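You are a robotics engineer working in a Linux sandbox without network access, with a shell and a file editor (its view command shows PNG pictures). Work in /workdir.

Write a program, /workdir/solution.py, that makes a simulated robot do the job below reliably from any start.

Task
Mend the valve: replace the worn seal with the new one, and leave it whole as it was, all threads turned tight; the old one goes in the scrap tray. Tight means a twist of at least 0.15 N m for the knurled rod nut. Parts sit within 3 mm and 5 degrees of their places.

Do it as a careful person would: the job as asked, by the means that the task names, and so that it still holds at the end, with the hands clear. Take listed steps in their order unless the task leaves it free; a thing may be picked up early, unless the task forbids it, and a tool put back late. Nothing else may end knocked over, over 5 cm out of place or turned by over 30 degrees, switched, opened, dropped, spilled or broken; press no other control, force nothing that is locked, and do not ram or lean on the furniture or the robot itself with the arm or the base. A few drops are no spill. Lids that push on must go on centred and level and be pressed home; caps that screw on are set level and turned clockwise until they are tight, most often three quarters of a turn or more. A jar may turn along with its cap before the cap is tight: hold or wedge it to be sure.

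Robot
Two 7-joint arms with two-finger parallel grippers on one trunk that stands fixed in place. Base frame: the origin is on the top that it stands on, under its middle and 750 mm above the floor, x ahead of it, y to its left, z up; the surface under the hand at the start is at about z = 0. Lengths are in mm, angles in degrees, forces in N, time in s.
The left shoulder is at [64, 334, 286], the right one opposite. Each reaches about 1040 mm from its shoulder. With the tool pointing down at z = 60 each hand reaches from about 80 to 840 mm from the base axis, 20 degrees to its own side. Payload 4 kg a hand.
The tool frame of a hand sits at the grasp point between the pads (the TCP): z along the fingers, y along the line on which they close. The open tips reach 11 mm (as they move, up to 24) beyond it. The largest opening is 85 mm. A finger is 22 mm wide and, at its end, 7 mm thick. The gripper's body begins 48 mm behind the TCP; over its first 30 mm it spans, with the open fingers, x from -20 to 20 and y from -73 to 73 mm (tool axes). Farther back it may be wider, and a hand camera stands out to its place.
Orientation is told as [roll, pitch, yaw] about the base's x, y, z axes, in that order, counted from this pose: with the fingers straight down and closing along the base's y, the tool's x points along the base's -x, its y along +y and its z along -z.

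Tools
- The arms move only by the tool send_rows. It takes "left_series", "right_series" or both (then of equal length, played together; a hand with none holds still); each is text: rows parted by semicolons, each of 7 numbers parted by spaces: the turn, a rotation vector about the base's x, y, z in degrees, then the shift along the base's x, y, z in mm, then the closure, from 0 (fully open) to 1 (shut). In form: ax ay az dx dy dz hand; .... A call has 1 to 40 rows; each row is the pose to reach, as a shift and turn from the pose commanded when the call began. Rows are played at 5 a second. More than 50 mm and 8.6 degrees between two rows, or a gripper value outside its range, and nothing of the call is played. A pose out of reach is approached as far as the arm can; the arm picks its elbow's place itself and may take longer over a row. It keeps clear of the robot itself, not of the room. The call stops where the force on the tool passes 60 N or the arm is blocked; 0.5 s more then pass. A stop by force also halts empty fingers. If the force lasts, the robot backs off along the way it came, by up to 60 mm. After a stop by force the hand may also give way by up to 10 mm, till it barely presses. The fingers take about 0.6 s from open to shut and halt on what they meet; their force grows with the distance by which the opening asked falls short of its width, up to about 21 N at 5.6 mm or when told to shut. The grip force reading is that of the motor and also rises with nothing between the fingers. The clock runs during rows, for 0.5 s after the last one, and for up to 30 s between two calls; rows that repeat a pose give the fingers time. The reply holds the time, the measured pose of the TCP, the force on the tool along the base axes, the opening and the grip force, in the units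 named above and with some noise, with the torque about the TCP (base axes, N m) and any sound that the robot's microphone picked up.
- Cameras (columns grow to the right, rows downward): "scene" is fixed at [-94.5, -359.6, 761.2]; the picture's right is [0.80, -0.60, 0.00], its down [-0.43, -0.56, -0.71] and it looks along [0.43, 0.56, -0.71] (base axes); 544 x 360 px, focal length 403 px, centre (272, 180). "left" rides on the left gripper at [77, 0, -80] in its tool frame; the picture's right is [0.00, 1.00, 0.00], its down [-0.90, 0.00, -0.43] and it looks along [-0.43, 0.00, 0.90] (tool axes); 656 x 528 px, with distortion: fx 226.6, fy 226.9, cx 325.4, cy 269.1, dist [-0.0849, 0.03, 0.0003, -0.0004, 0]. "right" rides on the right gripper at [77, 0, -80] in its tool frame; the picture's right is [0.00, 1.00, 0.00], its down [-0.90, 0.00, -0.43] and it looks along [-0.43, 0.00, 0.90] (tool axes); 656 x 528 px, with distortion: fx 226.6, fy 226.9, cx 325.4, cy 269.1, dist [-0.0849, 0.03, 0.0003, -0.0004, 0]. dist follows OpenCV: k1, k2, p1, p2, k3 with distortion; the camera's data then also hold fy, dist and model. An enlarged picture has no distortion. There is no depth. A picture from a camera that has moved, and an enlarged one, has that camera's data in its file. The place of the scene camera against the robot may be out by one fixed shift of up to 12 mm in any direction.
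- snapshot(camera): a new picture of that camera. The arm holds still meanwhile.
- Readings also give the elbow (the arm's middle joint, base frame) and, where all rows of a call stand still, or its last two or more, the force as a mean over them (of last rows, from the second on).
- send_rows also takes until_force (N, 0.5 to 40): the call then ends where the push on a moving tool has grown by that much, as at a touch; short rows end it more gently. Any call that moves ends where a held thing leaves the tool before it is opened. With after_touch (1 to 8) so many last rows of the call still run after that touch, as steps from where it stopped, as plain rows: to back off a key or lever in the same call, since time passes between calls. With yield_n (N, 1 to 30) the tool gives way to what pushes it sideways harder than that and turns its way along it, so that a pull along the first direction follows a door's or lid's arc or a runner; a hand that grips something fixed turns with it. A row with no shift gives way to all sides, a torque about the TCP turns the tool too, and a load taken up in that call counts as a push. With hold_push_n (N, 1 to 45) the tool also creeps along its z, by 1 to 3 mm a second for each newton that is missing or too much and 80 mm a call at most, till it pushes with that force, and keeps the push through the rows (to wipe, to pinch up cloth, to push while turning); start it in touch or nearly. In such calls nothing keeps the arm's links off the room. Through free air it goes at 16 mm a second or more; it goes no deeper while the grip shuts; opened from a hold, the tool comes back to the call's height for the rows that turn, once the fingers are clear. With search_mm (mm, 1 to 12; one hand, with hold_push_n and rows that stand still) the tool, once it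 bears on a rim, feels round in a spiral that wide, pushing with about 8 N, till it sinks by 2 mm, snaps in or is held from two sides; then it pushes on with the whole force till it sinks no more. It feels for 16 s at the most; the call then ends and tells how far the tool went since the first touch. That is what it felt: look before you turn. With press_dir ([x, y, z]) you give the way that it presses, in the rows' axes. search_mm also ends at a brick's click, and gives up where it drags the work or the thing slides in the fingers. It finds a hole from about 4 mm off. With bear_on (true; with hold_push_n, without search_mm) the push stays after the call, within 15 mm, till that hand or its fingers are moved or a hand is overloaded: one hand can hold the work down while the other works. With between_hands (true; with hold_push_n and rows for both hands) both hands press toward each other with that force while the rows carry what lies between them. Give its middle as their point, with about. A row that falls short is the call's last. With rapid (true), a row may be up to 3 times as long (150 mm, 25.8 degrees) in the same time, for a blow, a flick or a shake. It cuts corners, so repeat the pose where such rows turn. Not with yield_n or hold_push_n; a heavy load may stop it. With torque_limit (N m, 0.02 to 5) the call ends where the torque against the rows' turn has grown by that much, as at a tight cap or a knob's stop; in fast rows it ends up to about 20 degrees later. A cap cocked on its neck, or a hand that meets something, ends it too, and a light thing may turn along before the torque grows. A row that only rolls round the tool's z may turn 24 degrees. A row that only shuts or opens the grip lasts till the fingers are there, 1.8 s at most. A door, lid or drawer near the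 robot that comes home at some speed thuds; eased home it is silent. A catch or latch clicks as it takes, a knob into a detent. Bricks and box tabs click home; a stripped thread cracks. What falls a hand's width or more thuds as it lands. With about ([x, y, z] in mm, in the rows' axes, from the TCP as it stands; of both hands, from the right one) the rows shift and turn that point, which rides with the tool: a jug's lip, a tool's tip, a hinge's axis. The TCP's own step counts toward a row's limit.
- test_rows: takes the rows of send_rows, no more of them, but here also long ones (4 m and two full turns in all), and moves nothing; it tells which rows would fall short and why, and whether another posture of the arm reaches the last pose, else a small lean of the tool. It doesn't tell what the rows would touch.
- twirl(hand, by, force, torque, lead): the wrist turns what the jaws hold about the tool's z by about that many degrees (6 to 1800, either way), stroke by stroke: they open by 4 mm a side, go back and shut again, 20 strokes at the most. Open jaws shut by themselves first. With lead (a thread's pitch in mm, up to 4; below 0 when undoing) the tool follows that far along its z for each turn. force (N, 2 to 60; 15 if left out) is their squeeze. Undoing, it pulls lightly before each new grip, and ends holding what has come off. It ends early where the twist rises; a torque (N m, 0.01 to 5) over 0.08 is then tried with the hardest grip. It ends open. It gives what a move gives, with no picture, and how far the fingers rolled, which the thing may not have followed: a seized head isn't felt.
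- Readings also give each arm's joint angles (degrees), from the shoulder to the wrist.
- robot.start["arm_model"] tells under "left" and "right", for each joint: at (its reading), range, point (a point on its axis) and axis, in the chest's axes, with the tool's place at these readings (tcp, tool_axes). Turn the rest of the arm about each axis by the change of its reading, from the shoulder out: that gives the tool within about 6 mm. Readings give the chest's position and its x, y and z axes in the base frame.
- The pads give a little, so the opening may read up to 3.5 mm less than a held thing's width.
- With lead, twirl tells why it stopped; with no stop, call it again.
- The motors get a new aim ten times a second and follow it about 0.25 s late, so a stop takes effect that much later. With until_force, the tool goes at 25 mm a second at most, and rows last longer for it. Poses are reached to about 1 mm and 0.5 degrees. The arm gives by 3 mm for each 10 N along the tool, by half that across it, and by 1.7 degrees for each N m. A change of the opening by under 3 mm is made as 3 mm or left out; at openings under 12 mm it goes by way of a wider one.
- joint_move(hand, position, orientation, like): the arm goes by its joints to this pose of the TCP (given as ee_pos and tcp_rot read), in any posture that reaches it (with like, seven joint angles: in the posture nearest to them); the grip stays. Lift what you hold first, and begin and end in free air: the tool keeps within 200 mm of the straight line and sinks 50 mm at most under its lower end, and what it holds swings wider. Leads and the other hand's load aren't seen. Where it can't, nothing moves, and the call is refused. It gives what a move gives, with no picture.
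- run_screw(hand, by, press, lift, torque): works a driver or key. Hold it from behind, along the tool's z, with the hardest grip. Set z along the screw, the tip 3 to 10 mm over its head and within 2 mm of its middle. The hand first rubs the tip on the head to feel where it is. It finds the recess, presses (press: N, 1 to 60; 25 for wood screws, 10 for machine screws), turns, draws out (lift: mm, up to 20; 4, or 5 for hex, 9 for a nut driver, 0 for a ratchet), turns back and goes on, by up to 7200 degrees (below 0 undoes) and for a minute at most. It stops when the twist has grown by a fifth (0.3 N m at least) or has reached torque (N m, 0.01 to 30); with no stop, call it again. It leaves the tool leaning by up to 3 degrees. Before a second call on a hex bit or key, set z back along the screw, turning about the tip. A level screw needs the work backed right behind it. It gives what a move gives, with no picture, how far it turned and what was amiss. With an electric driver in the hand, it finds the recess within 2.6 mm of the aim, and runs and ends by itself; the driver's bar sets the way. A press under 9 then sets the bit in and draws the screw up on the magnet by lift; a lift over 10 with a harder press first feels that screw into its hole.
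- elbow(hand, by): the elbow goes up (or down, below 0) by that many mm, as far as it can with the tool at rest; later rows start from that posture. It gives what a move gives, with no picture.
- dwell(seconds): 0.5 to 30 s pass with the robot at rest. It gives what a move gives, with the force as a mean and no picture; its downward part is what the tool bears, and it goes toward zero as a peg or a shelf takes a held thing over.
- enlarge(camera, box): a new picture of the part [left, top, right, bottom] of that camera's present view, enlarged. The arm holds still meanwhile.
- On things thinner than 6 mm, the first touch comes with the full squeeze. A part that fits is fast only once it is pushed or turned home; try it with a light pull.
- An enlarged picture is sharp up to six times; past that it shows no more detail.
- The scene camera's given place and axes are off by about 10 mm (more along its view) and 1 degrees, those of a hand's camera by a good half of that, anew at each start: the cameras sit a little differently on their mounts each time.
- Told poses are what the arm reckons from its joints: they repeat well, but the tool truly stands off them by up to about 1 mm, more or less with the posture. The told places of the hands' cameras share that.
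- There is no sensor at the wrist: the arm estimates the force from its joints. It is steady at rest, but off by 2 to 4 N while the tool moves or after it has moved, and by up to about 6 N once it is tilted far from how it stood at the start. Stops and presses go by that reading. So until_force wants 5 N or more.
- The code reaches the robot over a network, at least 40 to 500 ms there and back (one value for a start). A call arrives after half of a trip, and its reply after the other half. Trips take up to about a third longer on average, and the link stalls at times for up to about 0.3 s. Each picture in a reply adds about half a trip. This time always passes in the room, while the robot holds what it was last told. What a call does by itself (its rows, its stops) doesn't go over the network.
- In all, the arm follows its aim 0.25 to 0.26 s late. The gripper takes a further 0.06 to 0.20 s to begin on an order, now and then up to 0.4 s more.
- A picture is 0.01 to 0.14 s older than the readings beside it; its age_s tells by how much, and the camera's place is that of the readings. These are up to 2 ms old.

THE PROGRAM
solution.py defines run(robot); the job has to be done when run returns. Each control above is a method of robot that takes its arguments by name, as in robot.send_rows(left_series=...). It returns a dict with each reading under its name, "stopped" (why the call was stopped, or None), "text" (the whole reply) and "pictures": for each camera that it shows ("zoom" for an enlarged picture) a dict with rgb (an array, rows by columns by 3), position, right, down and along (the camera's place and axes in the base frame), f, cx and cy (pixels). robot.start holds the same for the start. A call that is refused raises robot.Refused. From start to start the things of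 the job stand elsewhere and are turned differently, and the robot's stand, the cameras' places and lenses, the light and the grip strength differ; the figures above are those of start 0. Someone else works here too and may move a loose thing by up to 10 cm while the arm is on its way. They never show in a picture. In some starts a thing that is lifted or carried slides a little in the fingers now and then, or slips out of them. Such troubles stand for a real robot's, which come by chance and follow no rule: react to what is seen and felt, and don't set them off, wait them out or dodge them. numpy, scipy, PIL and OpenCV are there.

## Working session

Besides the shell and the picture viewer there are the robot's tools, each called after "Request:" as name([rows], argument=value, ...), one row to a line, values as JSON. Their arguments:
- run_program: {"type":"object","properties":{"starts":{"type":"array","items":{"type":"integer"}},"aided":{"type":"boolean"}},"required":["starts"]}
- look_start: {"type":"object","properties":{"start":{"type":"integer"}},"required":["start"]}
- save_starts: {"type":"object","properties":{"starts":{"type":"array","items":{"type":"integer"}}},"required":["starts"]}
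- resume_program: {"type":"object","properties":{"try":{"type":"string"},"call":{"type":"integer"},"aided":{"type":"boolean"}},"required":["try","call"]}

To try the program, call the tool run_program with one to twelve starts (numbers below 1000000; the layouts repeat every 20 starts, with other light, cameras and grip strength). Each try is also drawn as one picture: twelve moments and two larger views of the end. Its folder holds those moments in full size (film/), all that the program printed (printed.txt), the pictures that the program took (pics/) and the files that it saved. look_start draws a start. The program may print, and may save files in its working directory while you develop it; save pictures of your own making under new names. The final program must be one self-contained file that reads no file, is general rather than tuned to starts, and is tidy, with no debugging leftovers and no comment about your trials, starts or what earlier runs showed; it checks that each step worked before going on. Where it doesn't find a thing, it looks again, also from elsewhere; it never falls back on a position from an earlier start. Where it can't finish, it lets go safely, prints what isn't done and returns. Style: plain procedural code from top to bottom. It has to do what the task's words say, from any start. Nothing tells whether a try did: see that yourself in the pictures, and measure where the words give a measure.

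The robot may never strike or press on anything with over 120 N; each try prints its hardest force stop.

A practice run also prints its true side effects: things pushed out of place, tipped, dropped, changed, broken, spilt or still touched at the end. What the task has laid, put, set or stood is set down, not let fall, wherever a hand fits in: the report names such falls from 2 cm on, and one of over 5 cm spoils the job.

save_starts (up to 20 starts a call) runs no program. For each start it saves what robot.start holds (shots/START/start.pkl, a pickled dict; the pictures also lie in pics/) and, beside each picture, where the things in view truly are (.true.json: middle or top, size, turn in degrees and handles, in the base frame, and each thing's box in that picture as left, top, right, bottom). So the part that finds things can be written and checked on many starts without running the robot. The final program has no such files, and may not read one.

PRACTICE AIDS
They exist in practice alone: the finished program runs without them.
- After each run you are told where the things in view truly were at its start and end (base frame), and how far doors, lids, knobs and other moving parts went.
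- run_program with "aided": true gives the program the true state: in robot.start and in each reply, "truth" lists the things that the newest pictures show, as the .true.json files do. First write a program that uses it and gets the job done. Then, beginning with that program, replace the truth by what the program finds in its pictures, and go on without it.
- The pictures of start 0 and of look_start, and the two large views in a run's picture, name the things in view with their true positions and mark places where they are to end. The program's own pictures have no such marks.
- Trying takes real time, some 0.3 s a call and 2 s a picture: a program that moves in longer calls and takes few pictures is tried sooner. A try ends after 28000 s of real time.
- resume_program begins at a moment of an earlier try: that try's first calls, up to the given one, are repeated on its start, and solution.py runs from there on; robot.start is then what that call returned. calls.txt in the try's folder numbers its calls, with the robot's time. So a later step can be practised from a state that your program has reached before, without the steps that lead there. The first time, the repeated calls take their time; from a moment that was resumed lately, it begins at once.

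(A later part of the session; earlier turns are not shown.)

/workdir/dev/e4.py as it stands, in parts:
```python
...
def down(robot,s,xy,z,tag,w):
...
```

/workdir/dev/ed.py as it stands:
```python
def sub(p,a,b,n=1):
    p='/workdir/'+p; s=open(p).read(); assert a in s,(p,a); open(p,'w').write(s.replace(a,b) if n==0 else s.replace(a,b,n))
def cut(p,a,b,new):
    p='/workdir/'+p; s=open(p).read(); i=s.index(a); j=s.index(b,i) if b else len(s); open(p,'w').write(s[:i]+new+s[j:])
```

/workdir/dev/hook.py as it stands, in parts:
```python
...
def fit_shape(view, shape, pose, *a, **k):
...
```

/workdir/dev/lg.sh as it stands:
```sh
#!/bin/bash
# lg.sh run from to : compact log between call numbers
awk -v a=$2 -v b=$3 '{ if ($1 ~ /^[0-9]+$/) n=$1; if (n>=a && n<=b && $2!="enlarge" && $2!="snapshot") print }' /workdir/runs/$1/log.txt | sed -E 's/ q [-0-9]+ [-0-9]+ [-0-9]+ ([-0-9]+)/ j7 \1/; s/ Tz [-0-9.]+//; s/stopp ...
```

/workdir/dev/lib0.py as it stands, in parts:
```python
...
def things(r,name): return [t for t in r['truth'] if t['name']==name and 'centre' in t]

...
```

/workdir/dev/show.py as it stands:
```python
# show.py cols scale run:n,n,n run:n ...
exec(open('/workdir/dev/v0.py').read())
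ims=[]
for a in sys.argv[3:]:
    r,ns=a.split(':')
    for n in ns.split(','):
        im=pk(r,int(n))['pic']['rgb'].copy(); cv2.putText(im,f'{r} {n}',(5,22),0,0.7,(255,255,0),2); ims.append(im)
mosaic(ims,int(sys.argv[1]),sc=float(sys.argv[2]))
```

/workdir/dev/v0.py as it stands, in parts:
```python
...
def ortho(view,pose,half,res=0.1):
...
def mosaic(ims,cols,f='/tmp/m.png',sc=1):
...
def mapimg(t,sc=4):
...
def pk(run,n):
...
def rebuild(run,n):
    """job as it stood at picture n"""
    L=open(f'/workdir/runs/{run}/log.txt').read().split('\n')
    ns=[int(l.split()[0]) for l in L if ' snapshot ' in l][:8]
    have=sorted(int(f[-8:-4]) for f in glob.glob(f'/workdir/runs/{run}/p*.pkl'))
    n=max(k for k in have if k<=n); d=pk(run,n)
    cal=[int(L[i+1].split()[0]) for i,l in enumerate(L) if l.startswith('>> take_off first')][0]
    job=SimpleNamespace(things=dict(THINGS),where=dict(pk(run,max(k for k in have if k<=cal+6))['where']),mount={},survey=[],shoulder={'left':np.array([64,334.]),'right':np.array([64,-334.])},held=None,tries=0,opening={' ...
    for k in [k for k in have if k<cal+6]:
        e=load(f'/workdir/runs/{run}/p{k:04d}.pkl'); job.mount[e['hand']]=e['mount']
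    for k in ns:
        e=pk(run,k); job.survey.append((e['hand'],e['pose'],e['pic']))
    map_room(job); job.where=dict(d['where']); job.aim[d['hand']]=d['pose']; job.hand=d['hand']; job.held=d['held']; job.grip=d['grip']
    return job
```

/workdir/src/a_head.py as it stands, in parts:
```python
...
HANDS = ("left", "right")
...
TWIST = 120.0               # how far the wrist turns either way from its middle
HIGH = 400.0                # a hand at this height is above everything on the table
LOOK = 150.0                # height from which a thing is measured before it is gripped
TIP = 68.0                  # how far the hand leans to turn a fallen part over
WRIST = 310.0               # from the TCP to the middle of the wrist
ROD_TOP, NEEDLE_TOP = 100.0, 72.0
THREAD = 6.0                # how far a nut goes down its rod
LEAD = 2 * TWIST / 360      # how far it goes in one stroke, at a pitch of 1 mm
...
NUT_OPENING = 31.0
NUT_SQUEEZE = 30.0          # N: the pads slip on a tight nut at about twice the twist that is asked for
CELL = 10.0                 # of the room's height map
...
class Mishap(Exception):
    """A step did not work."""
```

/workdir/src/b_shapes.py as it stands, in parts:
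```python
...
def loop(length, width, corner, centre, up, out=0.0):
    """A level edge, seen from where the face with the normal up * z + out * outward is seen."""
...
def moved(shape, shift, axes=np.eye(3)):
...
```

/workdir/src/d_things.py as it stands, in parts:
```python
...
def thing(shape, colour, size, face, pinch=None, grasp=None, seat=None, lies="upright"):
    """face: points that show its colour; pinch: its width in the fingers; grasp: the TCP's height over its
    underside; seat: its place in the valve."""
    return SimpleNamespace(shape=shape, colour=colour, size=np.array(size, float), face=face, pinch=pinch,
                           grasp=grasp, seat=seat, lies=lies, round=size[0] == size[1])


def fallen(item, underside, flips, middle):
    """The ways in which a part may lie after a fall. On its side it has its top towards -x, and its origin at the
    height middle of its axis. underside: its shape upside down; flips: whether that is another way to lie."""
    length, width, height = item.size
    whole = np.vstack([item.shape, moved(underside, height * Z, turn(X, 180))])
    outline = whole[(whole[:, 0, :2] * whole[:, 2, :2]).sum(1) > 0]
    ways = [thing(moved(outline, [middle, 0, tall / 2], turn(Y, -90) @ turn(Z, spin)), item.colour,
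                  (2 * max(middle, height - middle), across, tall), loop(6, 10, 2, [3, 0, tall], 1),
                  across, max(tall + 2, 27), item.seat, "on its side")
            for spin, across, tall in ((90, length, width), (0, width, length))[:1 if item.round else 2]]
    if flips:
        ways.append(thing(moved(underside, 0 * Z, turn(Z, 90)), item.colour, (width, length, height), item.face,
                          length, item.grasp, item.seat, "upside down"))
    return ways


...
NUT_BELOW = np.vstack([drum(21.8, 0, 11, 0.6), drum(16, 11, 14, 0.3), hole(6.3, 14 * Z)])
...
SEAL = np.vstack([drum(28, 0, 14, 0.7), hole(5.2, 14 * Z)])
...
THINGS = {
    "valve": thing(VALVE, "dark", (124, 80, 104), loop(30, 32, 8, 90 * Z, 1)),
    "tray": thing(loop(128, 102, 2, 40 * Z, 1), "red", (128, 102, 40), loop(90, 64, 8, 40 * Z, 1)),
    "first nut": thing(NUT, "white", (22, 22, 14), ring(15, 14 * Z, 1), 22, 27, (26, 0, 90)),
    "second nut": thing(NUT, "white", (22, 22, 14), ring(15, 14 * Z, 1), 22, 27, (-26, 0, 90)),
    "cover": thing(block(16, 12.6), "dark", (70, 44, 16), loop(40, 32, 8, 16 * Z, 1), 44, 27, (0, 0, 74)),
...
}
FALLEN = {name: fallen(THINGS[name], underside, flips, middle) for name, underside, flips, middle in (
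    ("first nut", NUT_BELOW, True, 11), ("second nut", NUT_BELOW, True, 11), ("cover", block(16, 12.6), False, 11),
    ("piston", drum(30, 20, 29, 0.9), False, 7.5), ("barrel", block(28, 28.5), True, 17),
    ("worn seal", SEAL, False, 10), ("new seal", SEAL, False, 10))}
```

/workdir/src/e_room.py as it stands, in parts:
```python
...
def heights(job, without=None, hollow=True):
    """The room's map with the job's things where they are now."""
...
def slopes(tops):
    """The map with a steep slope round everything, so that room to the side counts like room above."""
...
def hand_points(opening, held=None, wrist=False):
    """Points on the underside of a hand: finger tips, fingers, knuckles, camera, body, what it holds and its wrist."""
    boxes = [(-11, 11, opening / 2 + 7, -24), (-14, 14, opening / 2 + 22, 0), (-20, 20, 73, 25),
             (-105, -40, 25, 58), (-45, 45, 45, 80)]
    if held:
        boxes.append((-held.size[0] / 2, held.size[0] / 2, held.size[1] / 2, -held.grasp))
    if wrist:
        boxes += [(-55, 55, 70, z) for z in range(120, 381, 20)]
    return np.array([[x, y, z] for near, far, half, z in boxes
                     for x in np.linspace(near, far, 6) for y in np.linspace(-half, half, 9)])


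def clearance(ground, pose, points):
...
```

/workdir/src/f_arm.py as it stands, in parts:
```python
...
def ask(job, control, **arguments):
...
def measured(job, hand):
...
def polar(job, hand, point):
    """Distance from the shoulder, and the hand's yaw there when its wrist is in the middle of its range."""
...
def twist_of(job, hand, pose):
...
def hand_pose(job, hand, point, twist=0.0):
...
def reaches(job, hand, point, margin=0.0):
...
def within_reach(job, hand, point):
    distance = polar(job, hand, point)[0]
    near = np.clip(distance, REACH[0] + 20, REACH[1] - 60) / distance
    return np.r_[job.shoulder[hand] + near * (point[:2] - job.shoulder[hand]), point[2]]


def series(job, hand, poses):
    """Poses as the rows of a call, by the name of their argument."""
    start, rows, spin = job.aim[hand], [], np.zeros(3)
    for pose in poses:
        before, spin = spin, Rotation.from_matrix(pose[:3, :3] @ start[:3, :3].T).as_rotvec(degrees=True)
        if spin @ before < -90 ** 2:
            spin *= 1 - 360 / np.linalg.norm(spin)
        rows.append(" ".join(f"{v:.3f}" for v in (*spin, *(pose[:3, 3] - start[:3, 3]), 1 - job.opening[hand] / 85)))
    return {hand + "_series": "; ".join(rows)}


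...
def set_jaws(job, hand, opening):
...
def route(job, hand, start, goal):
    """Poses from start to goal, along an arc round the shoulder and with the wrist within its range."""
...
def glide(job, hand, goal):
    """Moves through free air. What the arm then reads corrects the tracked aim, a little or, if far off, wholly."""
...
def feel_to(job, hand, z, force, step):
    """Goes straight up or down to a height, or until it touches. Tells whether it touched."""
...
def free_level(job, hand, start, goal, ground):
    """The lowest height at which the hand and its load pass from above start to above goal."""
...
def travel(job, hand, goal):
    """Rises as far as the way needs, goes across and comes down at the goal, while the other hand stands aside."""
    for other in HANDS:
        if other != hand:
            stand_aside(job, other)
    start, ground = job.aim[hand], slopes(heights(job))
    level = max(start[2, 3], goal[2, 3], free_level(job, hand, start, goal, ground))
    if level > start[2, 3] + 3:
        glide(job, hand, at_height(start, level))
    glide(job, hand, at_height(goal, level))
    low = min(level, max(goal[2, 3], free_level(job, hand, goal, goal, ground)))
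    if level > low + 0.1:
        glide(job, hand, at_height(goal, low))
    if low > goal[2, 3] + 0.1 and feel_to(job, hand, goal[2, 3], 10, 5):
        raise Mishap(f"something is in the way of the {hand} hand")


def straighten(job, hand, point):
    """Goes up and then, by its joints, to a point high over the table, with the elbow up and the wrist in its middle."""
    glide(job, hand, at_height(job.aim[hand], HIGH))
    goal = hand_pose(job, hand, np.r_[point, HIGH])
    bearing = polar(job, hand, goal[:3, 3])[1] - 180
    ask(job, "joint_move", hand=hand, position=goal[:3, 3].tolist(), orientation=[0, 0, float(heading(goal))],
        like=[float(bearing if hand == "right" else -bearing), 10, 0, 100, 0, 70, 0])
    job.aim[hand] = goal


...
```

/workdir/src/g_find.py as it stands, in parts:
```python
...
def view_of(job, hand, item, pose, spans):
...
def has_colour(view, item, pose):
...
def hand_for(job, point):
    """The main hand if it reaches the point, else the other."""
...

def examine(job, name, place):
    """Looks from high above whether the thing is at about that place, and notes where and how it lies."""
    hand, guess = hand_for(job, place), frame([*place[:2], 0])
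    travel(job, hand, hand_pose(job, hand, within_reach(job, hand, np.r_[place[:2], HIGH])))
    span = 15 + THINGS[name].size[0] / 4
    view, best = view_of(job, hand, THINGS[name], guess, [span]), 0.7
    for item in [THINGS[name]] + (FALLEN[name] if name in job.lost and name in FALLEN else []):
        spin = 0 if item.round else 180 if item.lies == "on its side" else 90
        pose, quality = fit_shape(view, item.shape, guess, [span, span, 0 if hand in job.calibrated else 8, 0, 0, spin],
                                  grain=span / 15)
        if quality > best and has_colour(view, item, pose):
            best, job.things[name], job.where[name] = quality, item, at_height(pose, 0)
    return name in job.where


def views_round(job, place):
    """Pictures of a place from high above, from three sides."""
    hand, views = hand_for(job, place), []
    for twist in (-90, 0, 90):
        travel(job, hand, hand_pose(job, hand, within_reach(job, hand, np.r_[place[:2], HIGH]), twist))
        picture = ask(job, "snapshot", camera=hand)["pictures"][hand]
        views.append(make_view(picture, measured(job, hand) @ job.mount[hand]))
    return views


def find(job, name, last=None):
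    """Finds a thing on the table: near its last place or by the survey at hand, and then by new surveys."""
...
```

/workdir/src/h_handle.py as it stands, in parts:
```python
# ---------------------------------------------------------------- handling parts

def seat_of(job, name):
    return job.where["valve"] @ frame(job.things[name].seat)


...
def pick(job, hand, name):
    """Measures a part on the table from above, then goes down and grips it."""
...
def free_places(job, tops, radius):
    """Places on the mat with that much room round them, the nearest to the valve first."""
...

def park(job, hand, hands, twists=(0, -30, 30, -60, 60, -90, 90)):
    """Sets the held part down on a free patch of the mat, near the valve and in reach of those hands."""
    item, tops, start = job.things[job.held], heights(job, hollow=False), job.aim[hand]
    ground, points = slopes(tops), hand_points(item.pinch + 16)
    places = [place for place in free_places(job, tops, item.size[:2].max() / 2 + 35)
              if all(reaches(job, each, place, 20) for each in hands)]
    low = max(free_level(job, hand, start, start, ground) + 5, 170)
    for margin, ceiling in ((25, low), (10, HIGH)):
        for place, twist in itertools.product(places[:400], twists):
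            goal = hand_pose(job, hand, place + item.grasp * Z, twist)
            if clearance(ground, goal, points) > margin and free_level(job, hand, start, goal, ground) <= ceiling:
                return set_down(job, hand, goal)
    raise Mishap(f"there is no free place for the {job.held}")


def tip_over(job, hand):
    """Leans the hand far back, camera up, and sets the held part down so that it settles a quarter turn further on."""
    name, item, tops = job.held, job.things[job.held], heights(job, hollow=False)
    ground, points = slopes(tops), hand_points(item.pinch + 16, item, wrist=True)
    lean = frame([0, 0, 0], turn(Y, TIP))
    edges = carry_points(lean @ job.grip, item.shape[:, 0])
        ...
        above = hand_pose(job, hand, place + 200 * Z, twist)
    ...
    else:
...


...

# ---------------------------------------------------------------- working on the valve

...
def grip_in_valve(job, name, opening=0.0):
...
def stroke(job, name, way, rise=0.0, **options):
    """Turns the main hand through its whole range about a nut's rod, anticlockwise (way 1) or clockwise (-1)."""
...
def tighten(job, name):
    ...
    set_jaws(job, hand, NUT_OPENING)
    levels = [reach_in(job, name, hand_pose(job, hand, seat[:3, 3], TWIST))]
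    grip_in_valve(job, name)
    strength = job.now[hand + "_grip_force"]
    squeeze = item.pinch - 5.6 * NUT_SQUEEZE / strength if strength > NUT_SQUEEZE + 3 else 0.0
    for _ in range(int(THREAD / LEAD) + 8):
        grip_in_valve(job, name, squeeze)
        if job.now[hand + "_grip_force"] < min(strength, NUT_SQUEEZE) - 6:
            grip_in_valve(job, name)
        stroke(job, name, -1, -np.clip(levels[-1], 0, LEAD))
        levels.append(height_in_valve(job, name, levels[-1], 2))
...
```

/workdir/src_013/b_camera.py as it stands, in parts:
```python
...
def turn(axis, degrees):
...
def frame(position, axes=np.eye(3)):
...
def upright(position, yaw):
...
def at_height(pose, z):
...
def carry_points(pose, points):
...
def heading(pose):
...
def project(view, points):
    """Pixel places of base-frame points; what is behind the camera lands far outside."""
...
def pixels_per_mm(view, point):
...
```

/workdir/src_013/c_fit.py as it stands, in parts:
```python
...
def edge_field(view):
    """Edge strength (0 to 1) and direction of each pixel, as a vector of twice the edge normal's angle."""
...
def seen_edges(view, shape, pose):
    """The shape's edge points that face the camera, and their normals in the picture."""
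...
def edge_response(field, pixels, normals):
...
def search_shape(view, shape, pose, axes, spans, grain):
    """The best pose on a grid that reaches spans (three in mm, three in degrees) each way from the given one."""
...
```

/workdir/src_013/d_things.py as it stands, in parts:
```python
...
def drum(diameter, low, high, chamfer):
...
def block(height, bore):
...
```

View /tmp/m.png

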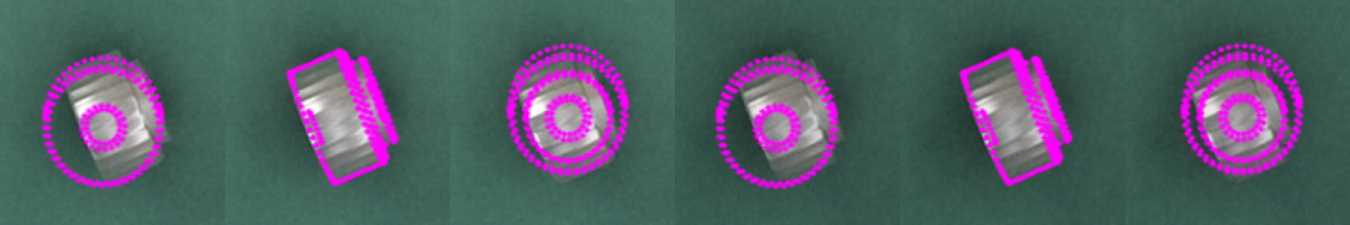

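```bash
cd /workdir; python3 - <<'P'
exec(open('/workdir/dev/ed.py').read())
sub('dev/v0.py',"""cal=[int(L[i+1].split()[0]) for i,l in enumerate(L) if l.startswith('>> take_off first')][0]""","""i0=[i for i,l in enumerate(L) if l.startswith(('>> take_off first','>> EXERCISE'))][0]; cal=[int(l.split()[0]) for l in L[i0:] if l[:1].isdigit()][0]""")
P
python3 - <<'P'
exec(open('/workdir/dev/v0.py').read())
ims=[]
for r,n in (('014_start0',313),('014_start2',307),('014_start4',376)):
    job=rebuild(r,n); ims.append(mapimg(heights(job,hollow=False),4)); print(job.hand,job.held)
mosaic(ims,3)
P
```

```text
right piston
left piston
left cover
```

View /tmp/m.png

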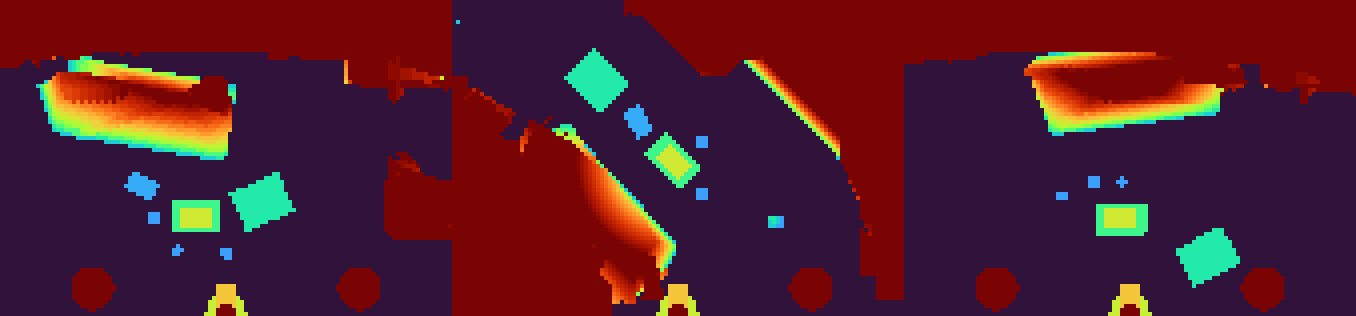

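```bash
cd /workdir; grep -B1 "SHOT" runs/014_start4/log.txt | grep -v "^--" | paste - - | awk '{print $1,$5,$6,$7,$8,$9,$10,$11,$12}' | cut -c1-90; grep -n -B4 "seen True\|seen False" runs/014_start4/log.txt | grep "fit\|seen" | sed -E 's/fit.*-> //; s/ t0.0//' | tail -n +12 | cut -c1-130; dev/lg.sh 014_start4 238 246 150; grep -A14 "left the tool; the commanded pose is now the measured one$" runs/014_start[02]/log.txt | grep -v MISHAP | head -0; grep -h -A22 "MISHAP.*left the tool" runs/014_start[02]/log.txt | grep "seen\|MISHAP" | cut -c1-120; grep -h "left the tool" runs/014_start[02]/log.txt | grep send | cut -c1-150
```

```text
98 new seal [([327.0, 75.0, 14.0], 171.0, 90)] 
100 new seal [([327.0, 75.0, 14.0], 171.0, 90)] 
131 new seal [([327.0, 93.0, 7.0], 86.0, 180)] 
133 new seal [([327.0, 93.0, 7.0], 86.0, 180)] 
229 first nut [([295.0, 172.0, 11.0], -33.0, 90), ([240.0,
231 first nut [([295.0, 172.0, 11.0], -33.0, 90), ([240.0,
385 cover [([374.0, 206.0, 22.0], 10.0, 90)]  
387 cover [([374.0, 206.0, 22.0], 10.0, 90)]  
419 cover []      
421 cover []      
465 piston []      
467 piston []      
503 barrel []      
505 barrel []      
537 barrel []      
539 barrel []      
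576 worn seal []     
578 worn seal []     
163-     327.40 77.58 0.00 y-100.2 q0.89
164:     seen True on its side [([327.0, 75.0, 14.0], 171.0, 90)]
211-     326.58 92.69 0.00 y0.0 q1.00
212-     325.50 93.28 0.00 y145.9 q0.43
213:     seen True upright [([327.0, 93.0, 7.0], 86.0, 180)]
354-     295.73 174.14 0.00 y0.0 q0.63
355-     280.16 170.19 0.00 y0.0 q0.43
356-     293.59 171.72 0.00 y0.0 q0.70
357:     seen True upside down [([295.0, 172.0, 11.0], -33.0, 90), ([240.0, -4.0, 97.0], -90.0, 0)]
383-     295.86 174.49 0.00 y0.0 q0.65
384-     280.16 170.20 0.00 y0.0 q0.43
385-     293.56 172.11 0.00 y0.0 q0.70
386:     seen False upside down [([295.0, 172.0, 11.0], -33.0, 90), ([240.0, -4.0, 97.0], -90.0, 0)]
390-     207.87 75.00 0.00 y0.0 q0.53
391-     190.53 64.35 0.00 y0.0 q0.40
392-     207.46 75.65 0.00 y0.0 q0.41
393:     seen False upside down [([295.0, 172.0, 11.0], -33.0, 90), ([240.0, -4.0, 97.0], -90.0, 0)]
397-     271.95 75.01 0.00 y0.0 q0.59
398-     274.67 59.39 0.00 y0.0 q0.50
399-     271.64 75.74 0.00 y0.0 q0.45
400:     seen False upside down [([295.0, 172.0, 11.0], -33.0, 90), ([240.0, -4.0, 97.0], -90.0, 0)]
405-     476.98 171.40 0.00 y0.0 q0.34
406-     460.00 170.26 0.00 y0.0 q0.66
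407-     462.75 175.93 0.00 y0.0 q0.29
408:     seen False upside down [([295.0, 172.0, 11.0], -33.0, 90), ([240.0, -4.0, 97.0], -90.0, 0)]
433-     296.48 174.28 0.00 y0.0 q0.63
434-     280.45 170.39 0.00 y0.0 q0.44
435-     294.26 171.84 0.00 y0.0 q0.71
436:     seen True upside down [([295.0, 172.0, 11.0], -33.0, 90), ([240.0, -4.0, 97.0], -90.0, 0)]
600-     366.83 220.76 0.00 y10.4 q0.40
601-     373.63 208.85 0.00 y-79.7 q0.83
602-     387.93 209.06 0.00 y-80.3 q0.57
603:     seen True on its side [([374.0, 206.0, 22.0], 10.0, 90)]
650-     367.27 204.41 0.00 y-18.9 q0.99
651-     369.72 214.03 0.00 y71.3 q0.52
652-     349.24 200.77 0.00 y-112.3 q0.56
653:     seen True upright []
786-     381.30 -137.21 0.00 y8.7 q0.39
787-     383.81 -143.83 0.00 y-81.2 q0.94
788-     398.20 -131.10 0.00 y9.5 q0.38
789-     381.31 -137.21 0.00 y-81.3 q0.40
790:     seen True on its side []
>> examine first nut
239 l t511 | 295.9 172.0 400.9 | 0.0 -0.2 146.3 F 0.7 1.6 -0.6 w 38.1 0.0 j7 0
  fit 296.00 172.00 0.00 y0.0 -> 295.73 174.14 0.00 y0.0 q0.63
  fit 296.00 172.00 0.00 y0.0 -> 280.16 170.19 0.00 y0.0 q0.43
  fit 296.00 172.00 0.00 y0.0 -> 293.59 171.72 0.00 y0.0 q0.70
  seen True upside down [([295.0, 172.0, 11.0], -33.0, 90), ([240.0, -4.0, 97.0], -90.0, 0)]
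>> stand_up first nut
>> pick left first nut
241 l t513 | 295.9 172.1 400.8 | 0.0 -0.2 146.4 F 0.8 1.3 -0.6 w 38.1 0.1 j7 0
242 l t514 | 293.7 172.5 400.6 | 0.0 -0.2 149.8 F 0.4 0.9 -0.3 w 38.1 0.0 j7 -3
243 l t517 | 293.5 171.7 149.5 | 0.0 -0.3 149.7 F 0.6 -1.7 0.4 w 38.1 0.0 j7 -5
  fit 293.59 171.72 0.00 y0.0 -> 292.82 172.68 0.00 y0.0 q0.52
  look first nut NONE [([295.0, 172.0, 11.0], -33.0, 90), ([240.0, -4.0, 97.0], -90.0, 0)]
!! MISHAP the first nut is not where it was
>> recover
>> free_hands
245 l t520 | 293.2 172.1 400.0 | 0.0 0.1 150.2 F 1.7 0.2 0.0 w 38.1 0.1 j7 -4
246 r t521 | 370.2 -499.9 400.0 | 0.1 0.0 151.2 F -1.0 0.6 -1.3 w 85.2 0.0 j7 -1
!! MISHAP the right hand stopped: stopped in row 10 (right hand): the held thing left the tool; the commanded pose is no
!! MISHAP the left hand stopped: stopped in row 6 (left hand): the held thing left the tool; the commanded pose is now t
251 send r until_=40 t566 | 240.8 72.2 134.6 | 0.0 0.2 -90.3 F -0.5 -1.1 -1.7 Tz 0.05 w 0.0 14.3 q 29 -61 45 -16 stopped in row 10 (right hand): the h
278 send l until_=40 t754 | 380.9 12.8 122.5 | -0.1 -0.2 -135.2 F 2.2 0.0 -0.8 Tz -0.2 w 0.0 25.2 q 33 -17 12 -100 stopped in row 6 (left hand): the h
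```

```bash
cd /workdir; python3 dev/show.py 4 0.52 014_start4:98,131,229,231,240,385,387,465,467,503,505,537,539,576,578,421
```

```text
(no output)
```

View /tmp/m.png

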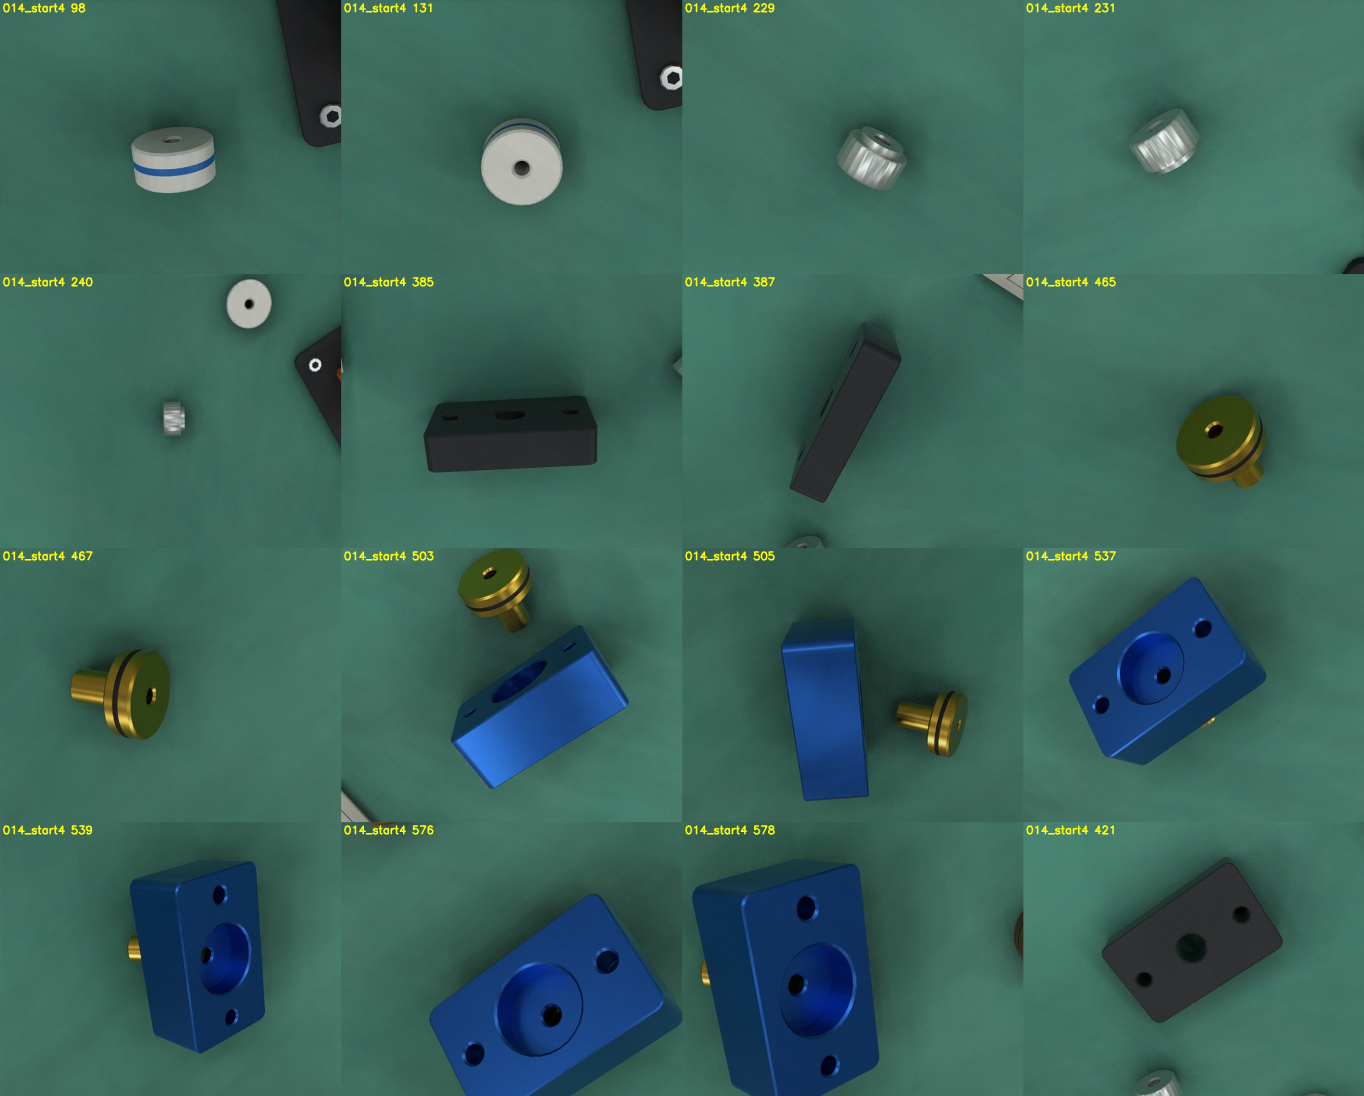

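```bash
cd /workdir; python3 - <<'P'
exec(open('/workdir/dev/v0.py').read())
ims=[]
def crop(v,it,P,c,h=60,s=3):
    u=project(v,np.array(c,float)).astype(int); b=v['rgb'][u[1]-h:u[1]+h,u[0]-h:u[0]+h]; im=cv2.resize(b,None,fx=s,fy=s,interpolation=cv2.INTER_CUBIC)
    if P is not None:
        for q in project(v,seen_edges(v,it.shape,P)[0]): cv2.circle(im,(int((q[0]-u[0]+h+.5)*s),int((q[1]-u[1]+h+.5)*s)),1,(255,0,255),-1)
    return im
v=pk('014_start4',240)['view']; it=FALLEN['first nut'][0]
for yaw in (57,-123):
    P0=upright([295,172,0],yaw)@frame([-4,0,0])
    P,q=fit_shape(v,it.shape,P0,[2,2,0,0,0,8]); print(P[:3,3],heading(P),q,len(seen_edges(v,it.shape,P)[0]))
    for g in (1.37,1.0,0.7):
        f=cv2.GaussianBlur(edge_field(v),(0,0),0.55*g*pixels_per_mm(v,P[:3,3])); p,n=seen_edges(v,it.shape,P); print(g,edge_response(f,project(v,p)[None],n).mean())
    ims.append(crop(v,it,P,[295,172,11]))
P=search_shape(v,it.shape,frame([296,172,0]),np.eye(3),[20,20,0,0,0,180],1.37); print(P[:3,3],heading(P))
p,n=seen_edges(v,it.shape,P); f=cv2.GaussianBlur(edge_field(v),(0,0),0.55*1.37*pixels_per_mm(v,P[:3,3])); print(len(p),edge_response(f,project(v,p)[None],n).mean())
ims.append(crop(v,it,P,[295,172,11])); ims.append(crop(v,it,None,[295,172,11]))
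mosaic(ims,4,sc=0.9)
P
```

```text
[293.62887448 170.42096292   0.        ] 60.174023766883465 0.6850366042060906 153
1.37 0.15170715986488276
1.0 0.17585888688959467
0.7 0.19678893149354595
[296.14984679 174.66611934   0.        ] -121.02603205381881 0.7402718194270055 155
1.37 0.12381789033657392
1.0 0.1506576043938265
0.7 0.1735980296381142
[293.33333333 170.66666667   0.        ] 55.38461538461539
153 0.1439708290923027
```

View /tmp/m.png

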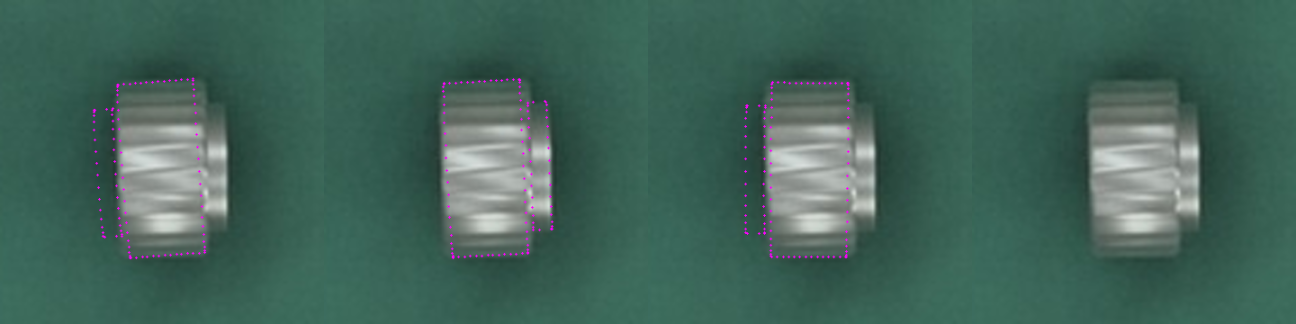

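```bash
cd /workdir; python3 - <<'P'
exec(open('/workdir/dev/ed.py').read())
sub('src/d_things.py','round=size[0] == size[1])','round=size[0] == size[1] and lies != "on its side")')
cut('src/d_things.py','def fallen','NUT = ','''def fallen(item, underside, flips, middle, droop=0.0):
    """The ways in which a part may lie after a fall. On its side it has its top towards -x, sunk by droop, and its
    origin under the height middle of its axis. underside: its shape upside down; flips: whether that differs."""
    length, width, height = item.size
    whole = np.vstack([item.shape, moved(underside, height * Z, turn(X, 180))])
    outline = moved(whole[(whole[:, 0, :2] * whole[:, 2, :2]).sum(1) > 0], -middle * Z)
    ways = []
    for spin, across, tall in ((90, length, width), (0, width, length))[:1 if item.round else 2]:
        shape = moved(outline, 0 * Z, turn(Y, -90 - droop) @ turn(Z, spin))
        size = (2 * max(middle, height - middle), across, tall)
        ways.append(thing(moved(shape, -shape[:, 0, 2].min() * Z), item.colour, size, loop(6, 10, 2, [3, 0, tall], 1),
                          across, max(tall + 2, 27), item.seat, "on its side"))
    if flips:
        ways.append(thing(moved(underside, 0 * Z, turn(Z, 90)), item.colour, (width, length, height), item.face,
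                          length, item.grasp, item.seat, "upside down"))
    return ways


''')
cut('src/d_things.py','FALLEN = ',None,'''FALLEN = {name: fallen(THINGS[name], *details) for name, details in {
    "first nut": (NUT_BELOW, True, 11),
    "second nut": (NUT_BELOW, True, 11),
    "cover": (block(16, 12.6), False, 11),
    "piston": (drum(30, 20, 29, 0.9), False, 7.5, 25),
    "barrel": (block(28, 28.5), True, 17),
    "worn seal": (SEAL, False, 10),
    "new seal": (SEAL, False, 10),
}.items()}
''')
# reach ceiling
sub('src/f_arm.py','REACH[1] - 60) / distance','REACH[1] - 130) / distance')
sub('src/f_arm.py','def series(','''def raised(job, hand, pose, z):
    """The pose at a height, or as near below it as the wrist allows so far from the shoulder."""
    out = polar(job, hand, pose[:3, 3])[0] - 275
    return at_height(pose, min(z, 100 + np.sqrt(max(420 ** 2 - out ** 2, 50 ** 2))))


def series(''')
cut('src/f_arm.py','    if level > start[2, 3] + 3:','    if low > goal','''    if level > start[2, 3] + 3:
        glide(job, hand, raised(job, hand, start, level))
    above = raised(job, hand, goal, level)
    glide(job, hand, above)
    low = min(above[2, 3], max(goal[2, 3], free_level(job, hand, goal, goal, ground)))
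    if above[2, 3] > low + 0.1:
        glide(job, hand, at_height(goal, low))
''')
sub('src/f_arm.py','def straighten(','''def rise(job, hand):
    """Goes straight up as far as it can, and from far out also in towards the shoulder, till it is above everything."""
    start = job.aim[hand]
    glide(job, hand, raised(job, hand, start, HIGH))
    if job.aim[hand][2, 3] < HIGH - 10:
        glide(job, hand, hand_pose(job, hand, within_reach(job, hand, np.r_[start[:2, 3], HIGH]), twist_of(job, hand, start)))


def straighten(''')
sub('src/f_arm.py','    glide(job, hand, at_height(job.aim[hand], HIGH))\n    goal','    rise(job, hand)\n    goal')
sub('src/i_run.py','glide(job, hand, at_height(job.aim[hand], HIGH))','rise(job, hand)',0)
cut('src/g_find.py','def examine(','def views_round','''def examine(job, name, place):
    """Looks from high above whether the thing is at about that place, and notes where and how it lies. A part that
    may have fallen is looked at from nearer as well."""
    hand, first = hand_for(job, place), THINGS[name]
    ways = [first] + FALLEN.get(name, []) * (name in job.lost)
    looks = [(HIGH, 15 + first.size[0] / 4, 0.7)] if len(ways) == 1 else [(HIGH, 15 + first.size[0] / 4, 0.6), (LOOK, 10, 0.7)]
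    for z, span, needed in looks:
        goal = hand_pose(job, hand, within_reach(job, hand, np.r_[place[:2], z]))
        travel(job, hand, at_height(goal, max(z, free_level(job, hand, goal, goal, slopes(heights(job))))))
        view, fits = view_of(job, hand, first, frame([*place[:2], 0]), [span]), []
        for item in ways:
            spans = [span, span, 0 if hand in job.calibrated else 8, 0, 0, 0 if item.round else 90]
            for yaw in (0, 180) if item.lies == "on its side" else (0,):
                pose, quality = fit_shape(view, item.shape, upright([*place[:2], 0], yaw), spans, grain=max(1.0, span / 15))
                fits.append((quality * has_colour(view, item, pose), item, pose))
        quality, item, pose = max(fits, key=lambda fit: fit[0])
        if quality < needed:
            return False
        place = pose[:3, 3]
    job.things[name], job.where[name] = item, at_height(pose, 0)
    return True


''')
sub('src/h_handle.py','twists=(0, -30, 30, -60, 60, -90, 90)','twists=(0, -30, 30, -60, 60, -85, 85)')
cut('src/h_handle.py','def tip_over','# ---------------------------------------------------------------- working','''def bring(job, hand, name):
    """Picks a part up from the table; the other hand passes it over first if it lies out of reach."""
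    if not reaches(job, hand, job.where[name][:3, 3]):
        helper = hand_for(job, job.where[name][:3, 3])
        pick(job, helper, name)
        park(job, helper, HANDS)
    pick(job, hand, name)


def tipping_places(job, hand, name):
    """Poses over free patches of the mat from which the hand has room to lean far back and come down."""
    item, tops = job.things[name], heights(job, without=name, hollow=False)
    ground, points = slopes(tops), hand_points(item.pinch + 16, item, wrist=True)
    for place in free_places(job, tops, item.size.max() / 2 + 45)[::3]:
        for twist in (-60, 60, -30, 30, -90, 90, 0) * int(reaches(job, hand, place, 40)):
            above = hand_pose(job, hand, place + 200 * Z, twist)
            goal = at_height(above @ LEAN, 20)
            wrist = carry_points(goal, WRIST * Z)
            forearm = np.linspace(wrist - 60 * Z, [*job.shoulder[hand], 750], 12)[:6]
            if reaches(job, hand, wrist, 10) and min(clearance(ground, goal, points), clearance(ground, np.eye(4), forearm)) > 15:
                yield above


def tip_over(job, hand):
    """Leans the hand far back, camera up, and sets the held part down so that it settles a quarter turn further on."""
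    name, item = job.held, job.things[job.held]
    lowest = np.vstack([carry_points(job.grip, item.shape[:, 0]), [[11, 0, -24], [40, 0, 80]]])
    level = 3 - carry_points(LEAN, lowest)[:, 2].min()
    for above in itertools.islice(tipping_places(job, hand, name), 0, 60, 5):
        travel(job, hand, above)
        way = route(job, hand, above, above @ LEAN) + route(job, hand, above @ LEAN, at_height(above @ LEAN, level))
        if "every row is in reach" in ask(job, "test_rows", **series(job, hand, way))["text"]:
            break
    else:
        raise Mishap(f"there is no room to turn the {name} over")
    glide(job, hand, above @ LEAN)
    glide(job, hand, at_height(above @ LEAN, level + 30))
    feel_to(job, hand, level, 8, 3)
    job.held, job.lost[name] = None, carry_points(measured(job, hand) @ job.grip, item.size[2] / 2 * Z)
    set_jaws(job, hand, min(85, item.pinch + 16))
    glide(job, hand, above @ LEAN)
    glide(job, hand, above)


def stand_up(job, name):
    """Puts a part that has fallen over back on its underside."""
    for _ in range(6):
        if job.things[name].lies == "upright":
            return
        hand = max(HANDS, key=lambda hand: (next(tipping_places(job, hand, name), None) is not None,
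                                            hand == hand_for(job, job.where[name][:3, 3])))
        bring(job, hand, name)
        if job.things[name].lies == "on its side" and abs(heading(job.grip)) > 90:
            park(job, hand, [hand], (-110, 110, -80, 80))
        else:
            tip_over(job, hand)
            find(job, name, job.lost[name])
            del job.lost[name]
    raise Mishap(f"the {name} does not stay upright")


def fetch(job, hand, name):
    stand_up(job, name)
    bring(job, hand, name)


''')
sub('src/a_head.py','TIP = 68.0                  # how far the hand leans to turn a fallen part over\n','')
sub('src/h_handle.py','# ---------------------------------------------------------------- handling parts\n','# ---------------------------------------------------------------- handling parts\n\nLEAN = frame([0, 0, 0], turn(Y, 68))    # of a hand that turns a fallen part over\n\n')
sub('src/e_room.py','(-55, 55, 70, z)','(-55, 55, 60, z)')
cut('src/h_handle.py','    strength = job.now','        stroke(job, name, -1, -np.clip','''    for _ in range(int(THREAD / LEAD) + 8):
        grip_in_valve(job, name, NUT_SQUEEZE)
        if job.now[hand + "_grip_force"] < 24:
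            grip_in_valve(job, name)
''')
sub('src/h_handle.py','''seat[:3, 3], TWIST))]
    grip_in_valve(job, name)
''','''seat[:3, 3], TWIST))]
''')
sub('src/a_head.py','NUT_SQUEEZE = 30.0          # N: the pads slip on a tight nut at about twice the twist that is asked for','NUT_SQUEEZE = 13.5          # an opening that gives some 30 N: the pads then slip at twice the twist asked for')
P
./build.sh hook
python3 - <<'P'
exec(open('/workdir/dev/v0.py').read())
t=time.time()
for r,n in (('014_start0',313),('014_start2',307),('014_start4',376)):
    job=rebuild(r,n); nm=job.held
    for h in HANDS:
        L=list(tipping_places(job,h,nm)); print(r,h,len(L),[(p[:2,3].round().tolist(),round(twist_of(job,h,p))) for p in L[:60:20]],round(time.time()-t))
def cls(v,name,place,span):
    out=[]
    for it in [THINGS[name]]+FALLEN[name]:
        for yaw in (0,180) if it.lies=='on its side' else (0,):
            P,q=fit_shape(v,it.shape,upright([*place,0],yaw),[span,span,0,0,0,0 if it.round else 90],grain=max(1,span/15)); out.append('%s %.0f %.2f%s'%(it.lies[:6],heading(P),q,'' if has_colour(v,it,P) else 'x'))
    return out
for n,name,pl in ((240,'first nut',(295,172)),(229,'first nut',(295,172)),(231,'first nut',(295,172)),(244,'first nut',(295,172)),(98,'new seal',(327,75)),(385,'cover',(374,206)),(503,'barrel',(381,-140)),(505,'barrel',(381,-140))):
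    print(n,name,cls(pk('014_start4',n)['view'],name,pl,10))
d=pk('014_start4',465); 
for n in (465,467):
    v=pk('014_start4',n)['view']; c=v['pose'][:3,3]+v['pose'][:3,2]*0; h=pk('014_start4',n)['pose'][:2,3]; print(n,h,cls(v,'piston',h,20))
P
```

```text
1221 lines
014_start0 left 173 [([370.0, 350.0], -60), ([360.0, 450.0], -60), ([360.0, 490.0], -90)] 0
014_start0 right 0 [] 0
014_start2 left 2 [([150.0, -180.0], -90)] 1
014_start2 right 0 [] 1
014_start4 left 450 [([360.0, -160.0], -30), ([340.0, -240.0], -30), ([430.0, 290.0], -60)] 1
014_start4 right 312 [([310.0, -110.0], 60), ([400.0, -150.0], 60), ([400.0, -240.0], 60)] 1
240 first nut ['uprigh 0 0.62', 'on its 61 0.68', 'on its -121 0.74', 'upside 0 0.69']
229 first nut ['uprigh 0 0.58', 'on its 61 0.65', 'on its -123 0.77', 'upside 0 0.59']
231 first nut ['uprigh 0 0.56', 'on its 60 0.60', 'on its -123 0.70', 'upside 0 0.54']
244 first nut ['uprigh 0 0.50', 'on its 62 0.59', 'on its 148 0.47', 'upside 0 0.49']
98 new seal ['uprigh 0 0.40', 'on its 81 0.96', 'on its -100 0.95']
385 cover ['uprigh 10 0.34', 'on its -80 0.93', 'on its 100 0.96', 'on its -83 0.41', 'on its 100 0.31x']
503 barrel ['uprigh 9 0.36', 'on its -81 0.96', 'on its 99 0.97', 'on its -82 0.48x', 'on its 99 0.48x', 'upside -81 0.36']
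505 barrel ['uprigh 9 0.40', 'on its -82 0.94', 'on its 98 0.92', 'on its -81 0.72', 'on its -171 0.53', 'upside -81 0.40']
465 [ 379.8 -212.4] ['uprigh 0 0.56', 'on its -89 0.87', 'on its -89 0.87']
467 [ 380.4 -212.9] ['uprigh 0 0.48x', 'on its -90 0.70x', 'on its -90 0.70x']
```

```bash
cd /workdir; python3 - <<'P'
exec(open('/workdir/dev/v0.py').read())
ims=[];e1=[];e2=[]
for r,n,c in (('014_start4',244,(295,172,11)),('014_start4',229,(295,172,11)),('014_start4',231,(295,172,11)),('014_start4',240,(295,172,11)),('013_start0',219,(106,130,11))):
    v=pk(r,n)['view']; P=upright(c,0)
    ims.append(ortho(v,P,(19,19),0.14))
    s=np.sqrt(np.linalg.norm(edge_field(v),axis=2)); e1.append(ortho(dict(v,rgb=np.dstack([s*255]*3).astype(np.uint8)),P,(19,19),0.14))
    l=np.log(cv2.GaussianBlur(v['rgb'].astype(np.float32),(0,0),1.1)+8); ch=l[...,1]-l[...,0]; ch=ch/np.median(ch)
    e2.append(ortho(dict(v,rgb=np.dstack([(ch*200).clip(0,255)]*3).astype(np.uint8)),P,(19,19),0.14))
mosaic(ims+e1+e2,5)
P
```

```text
(no output)
```

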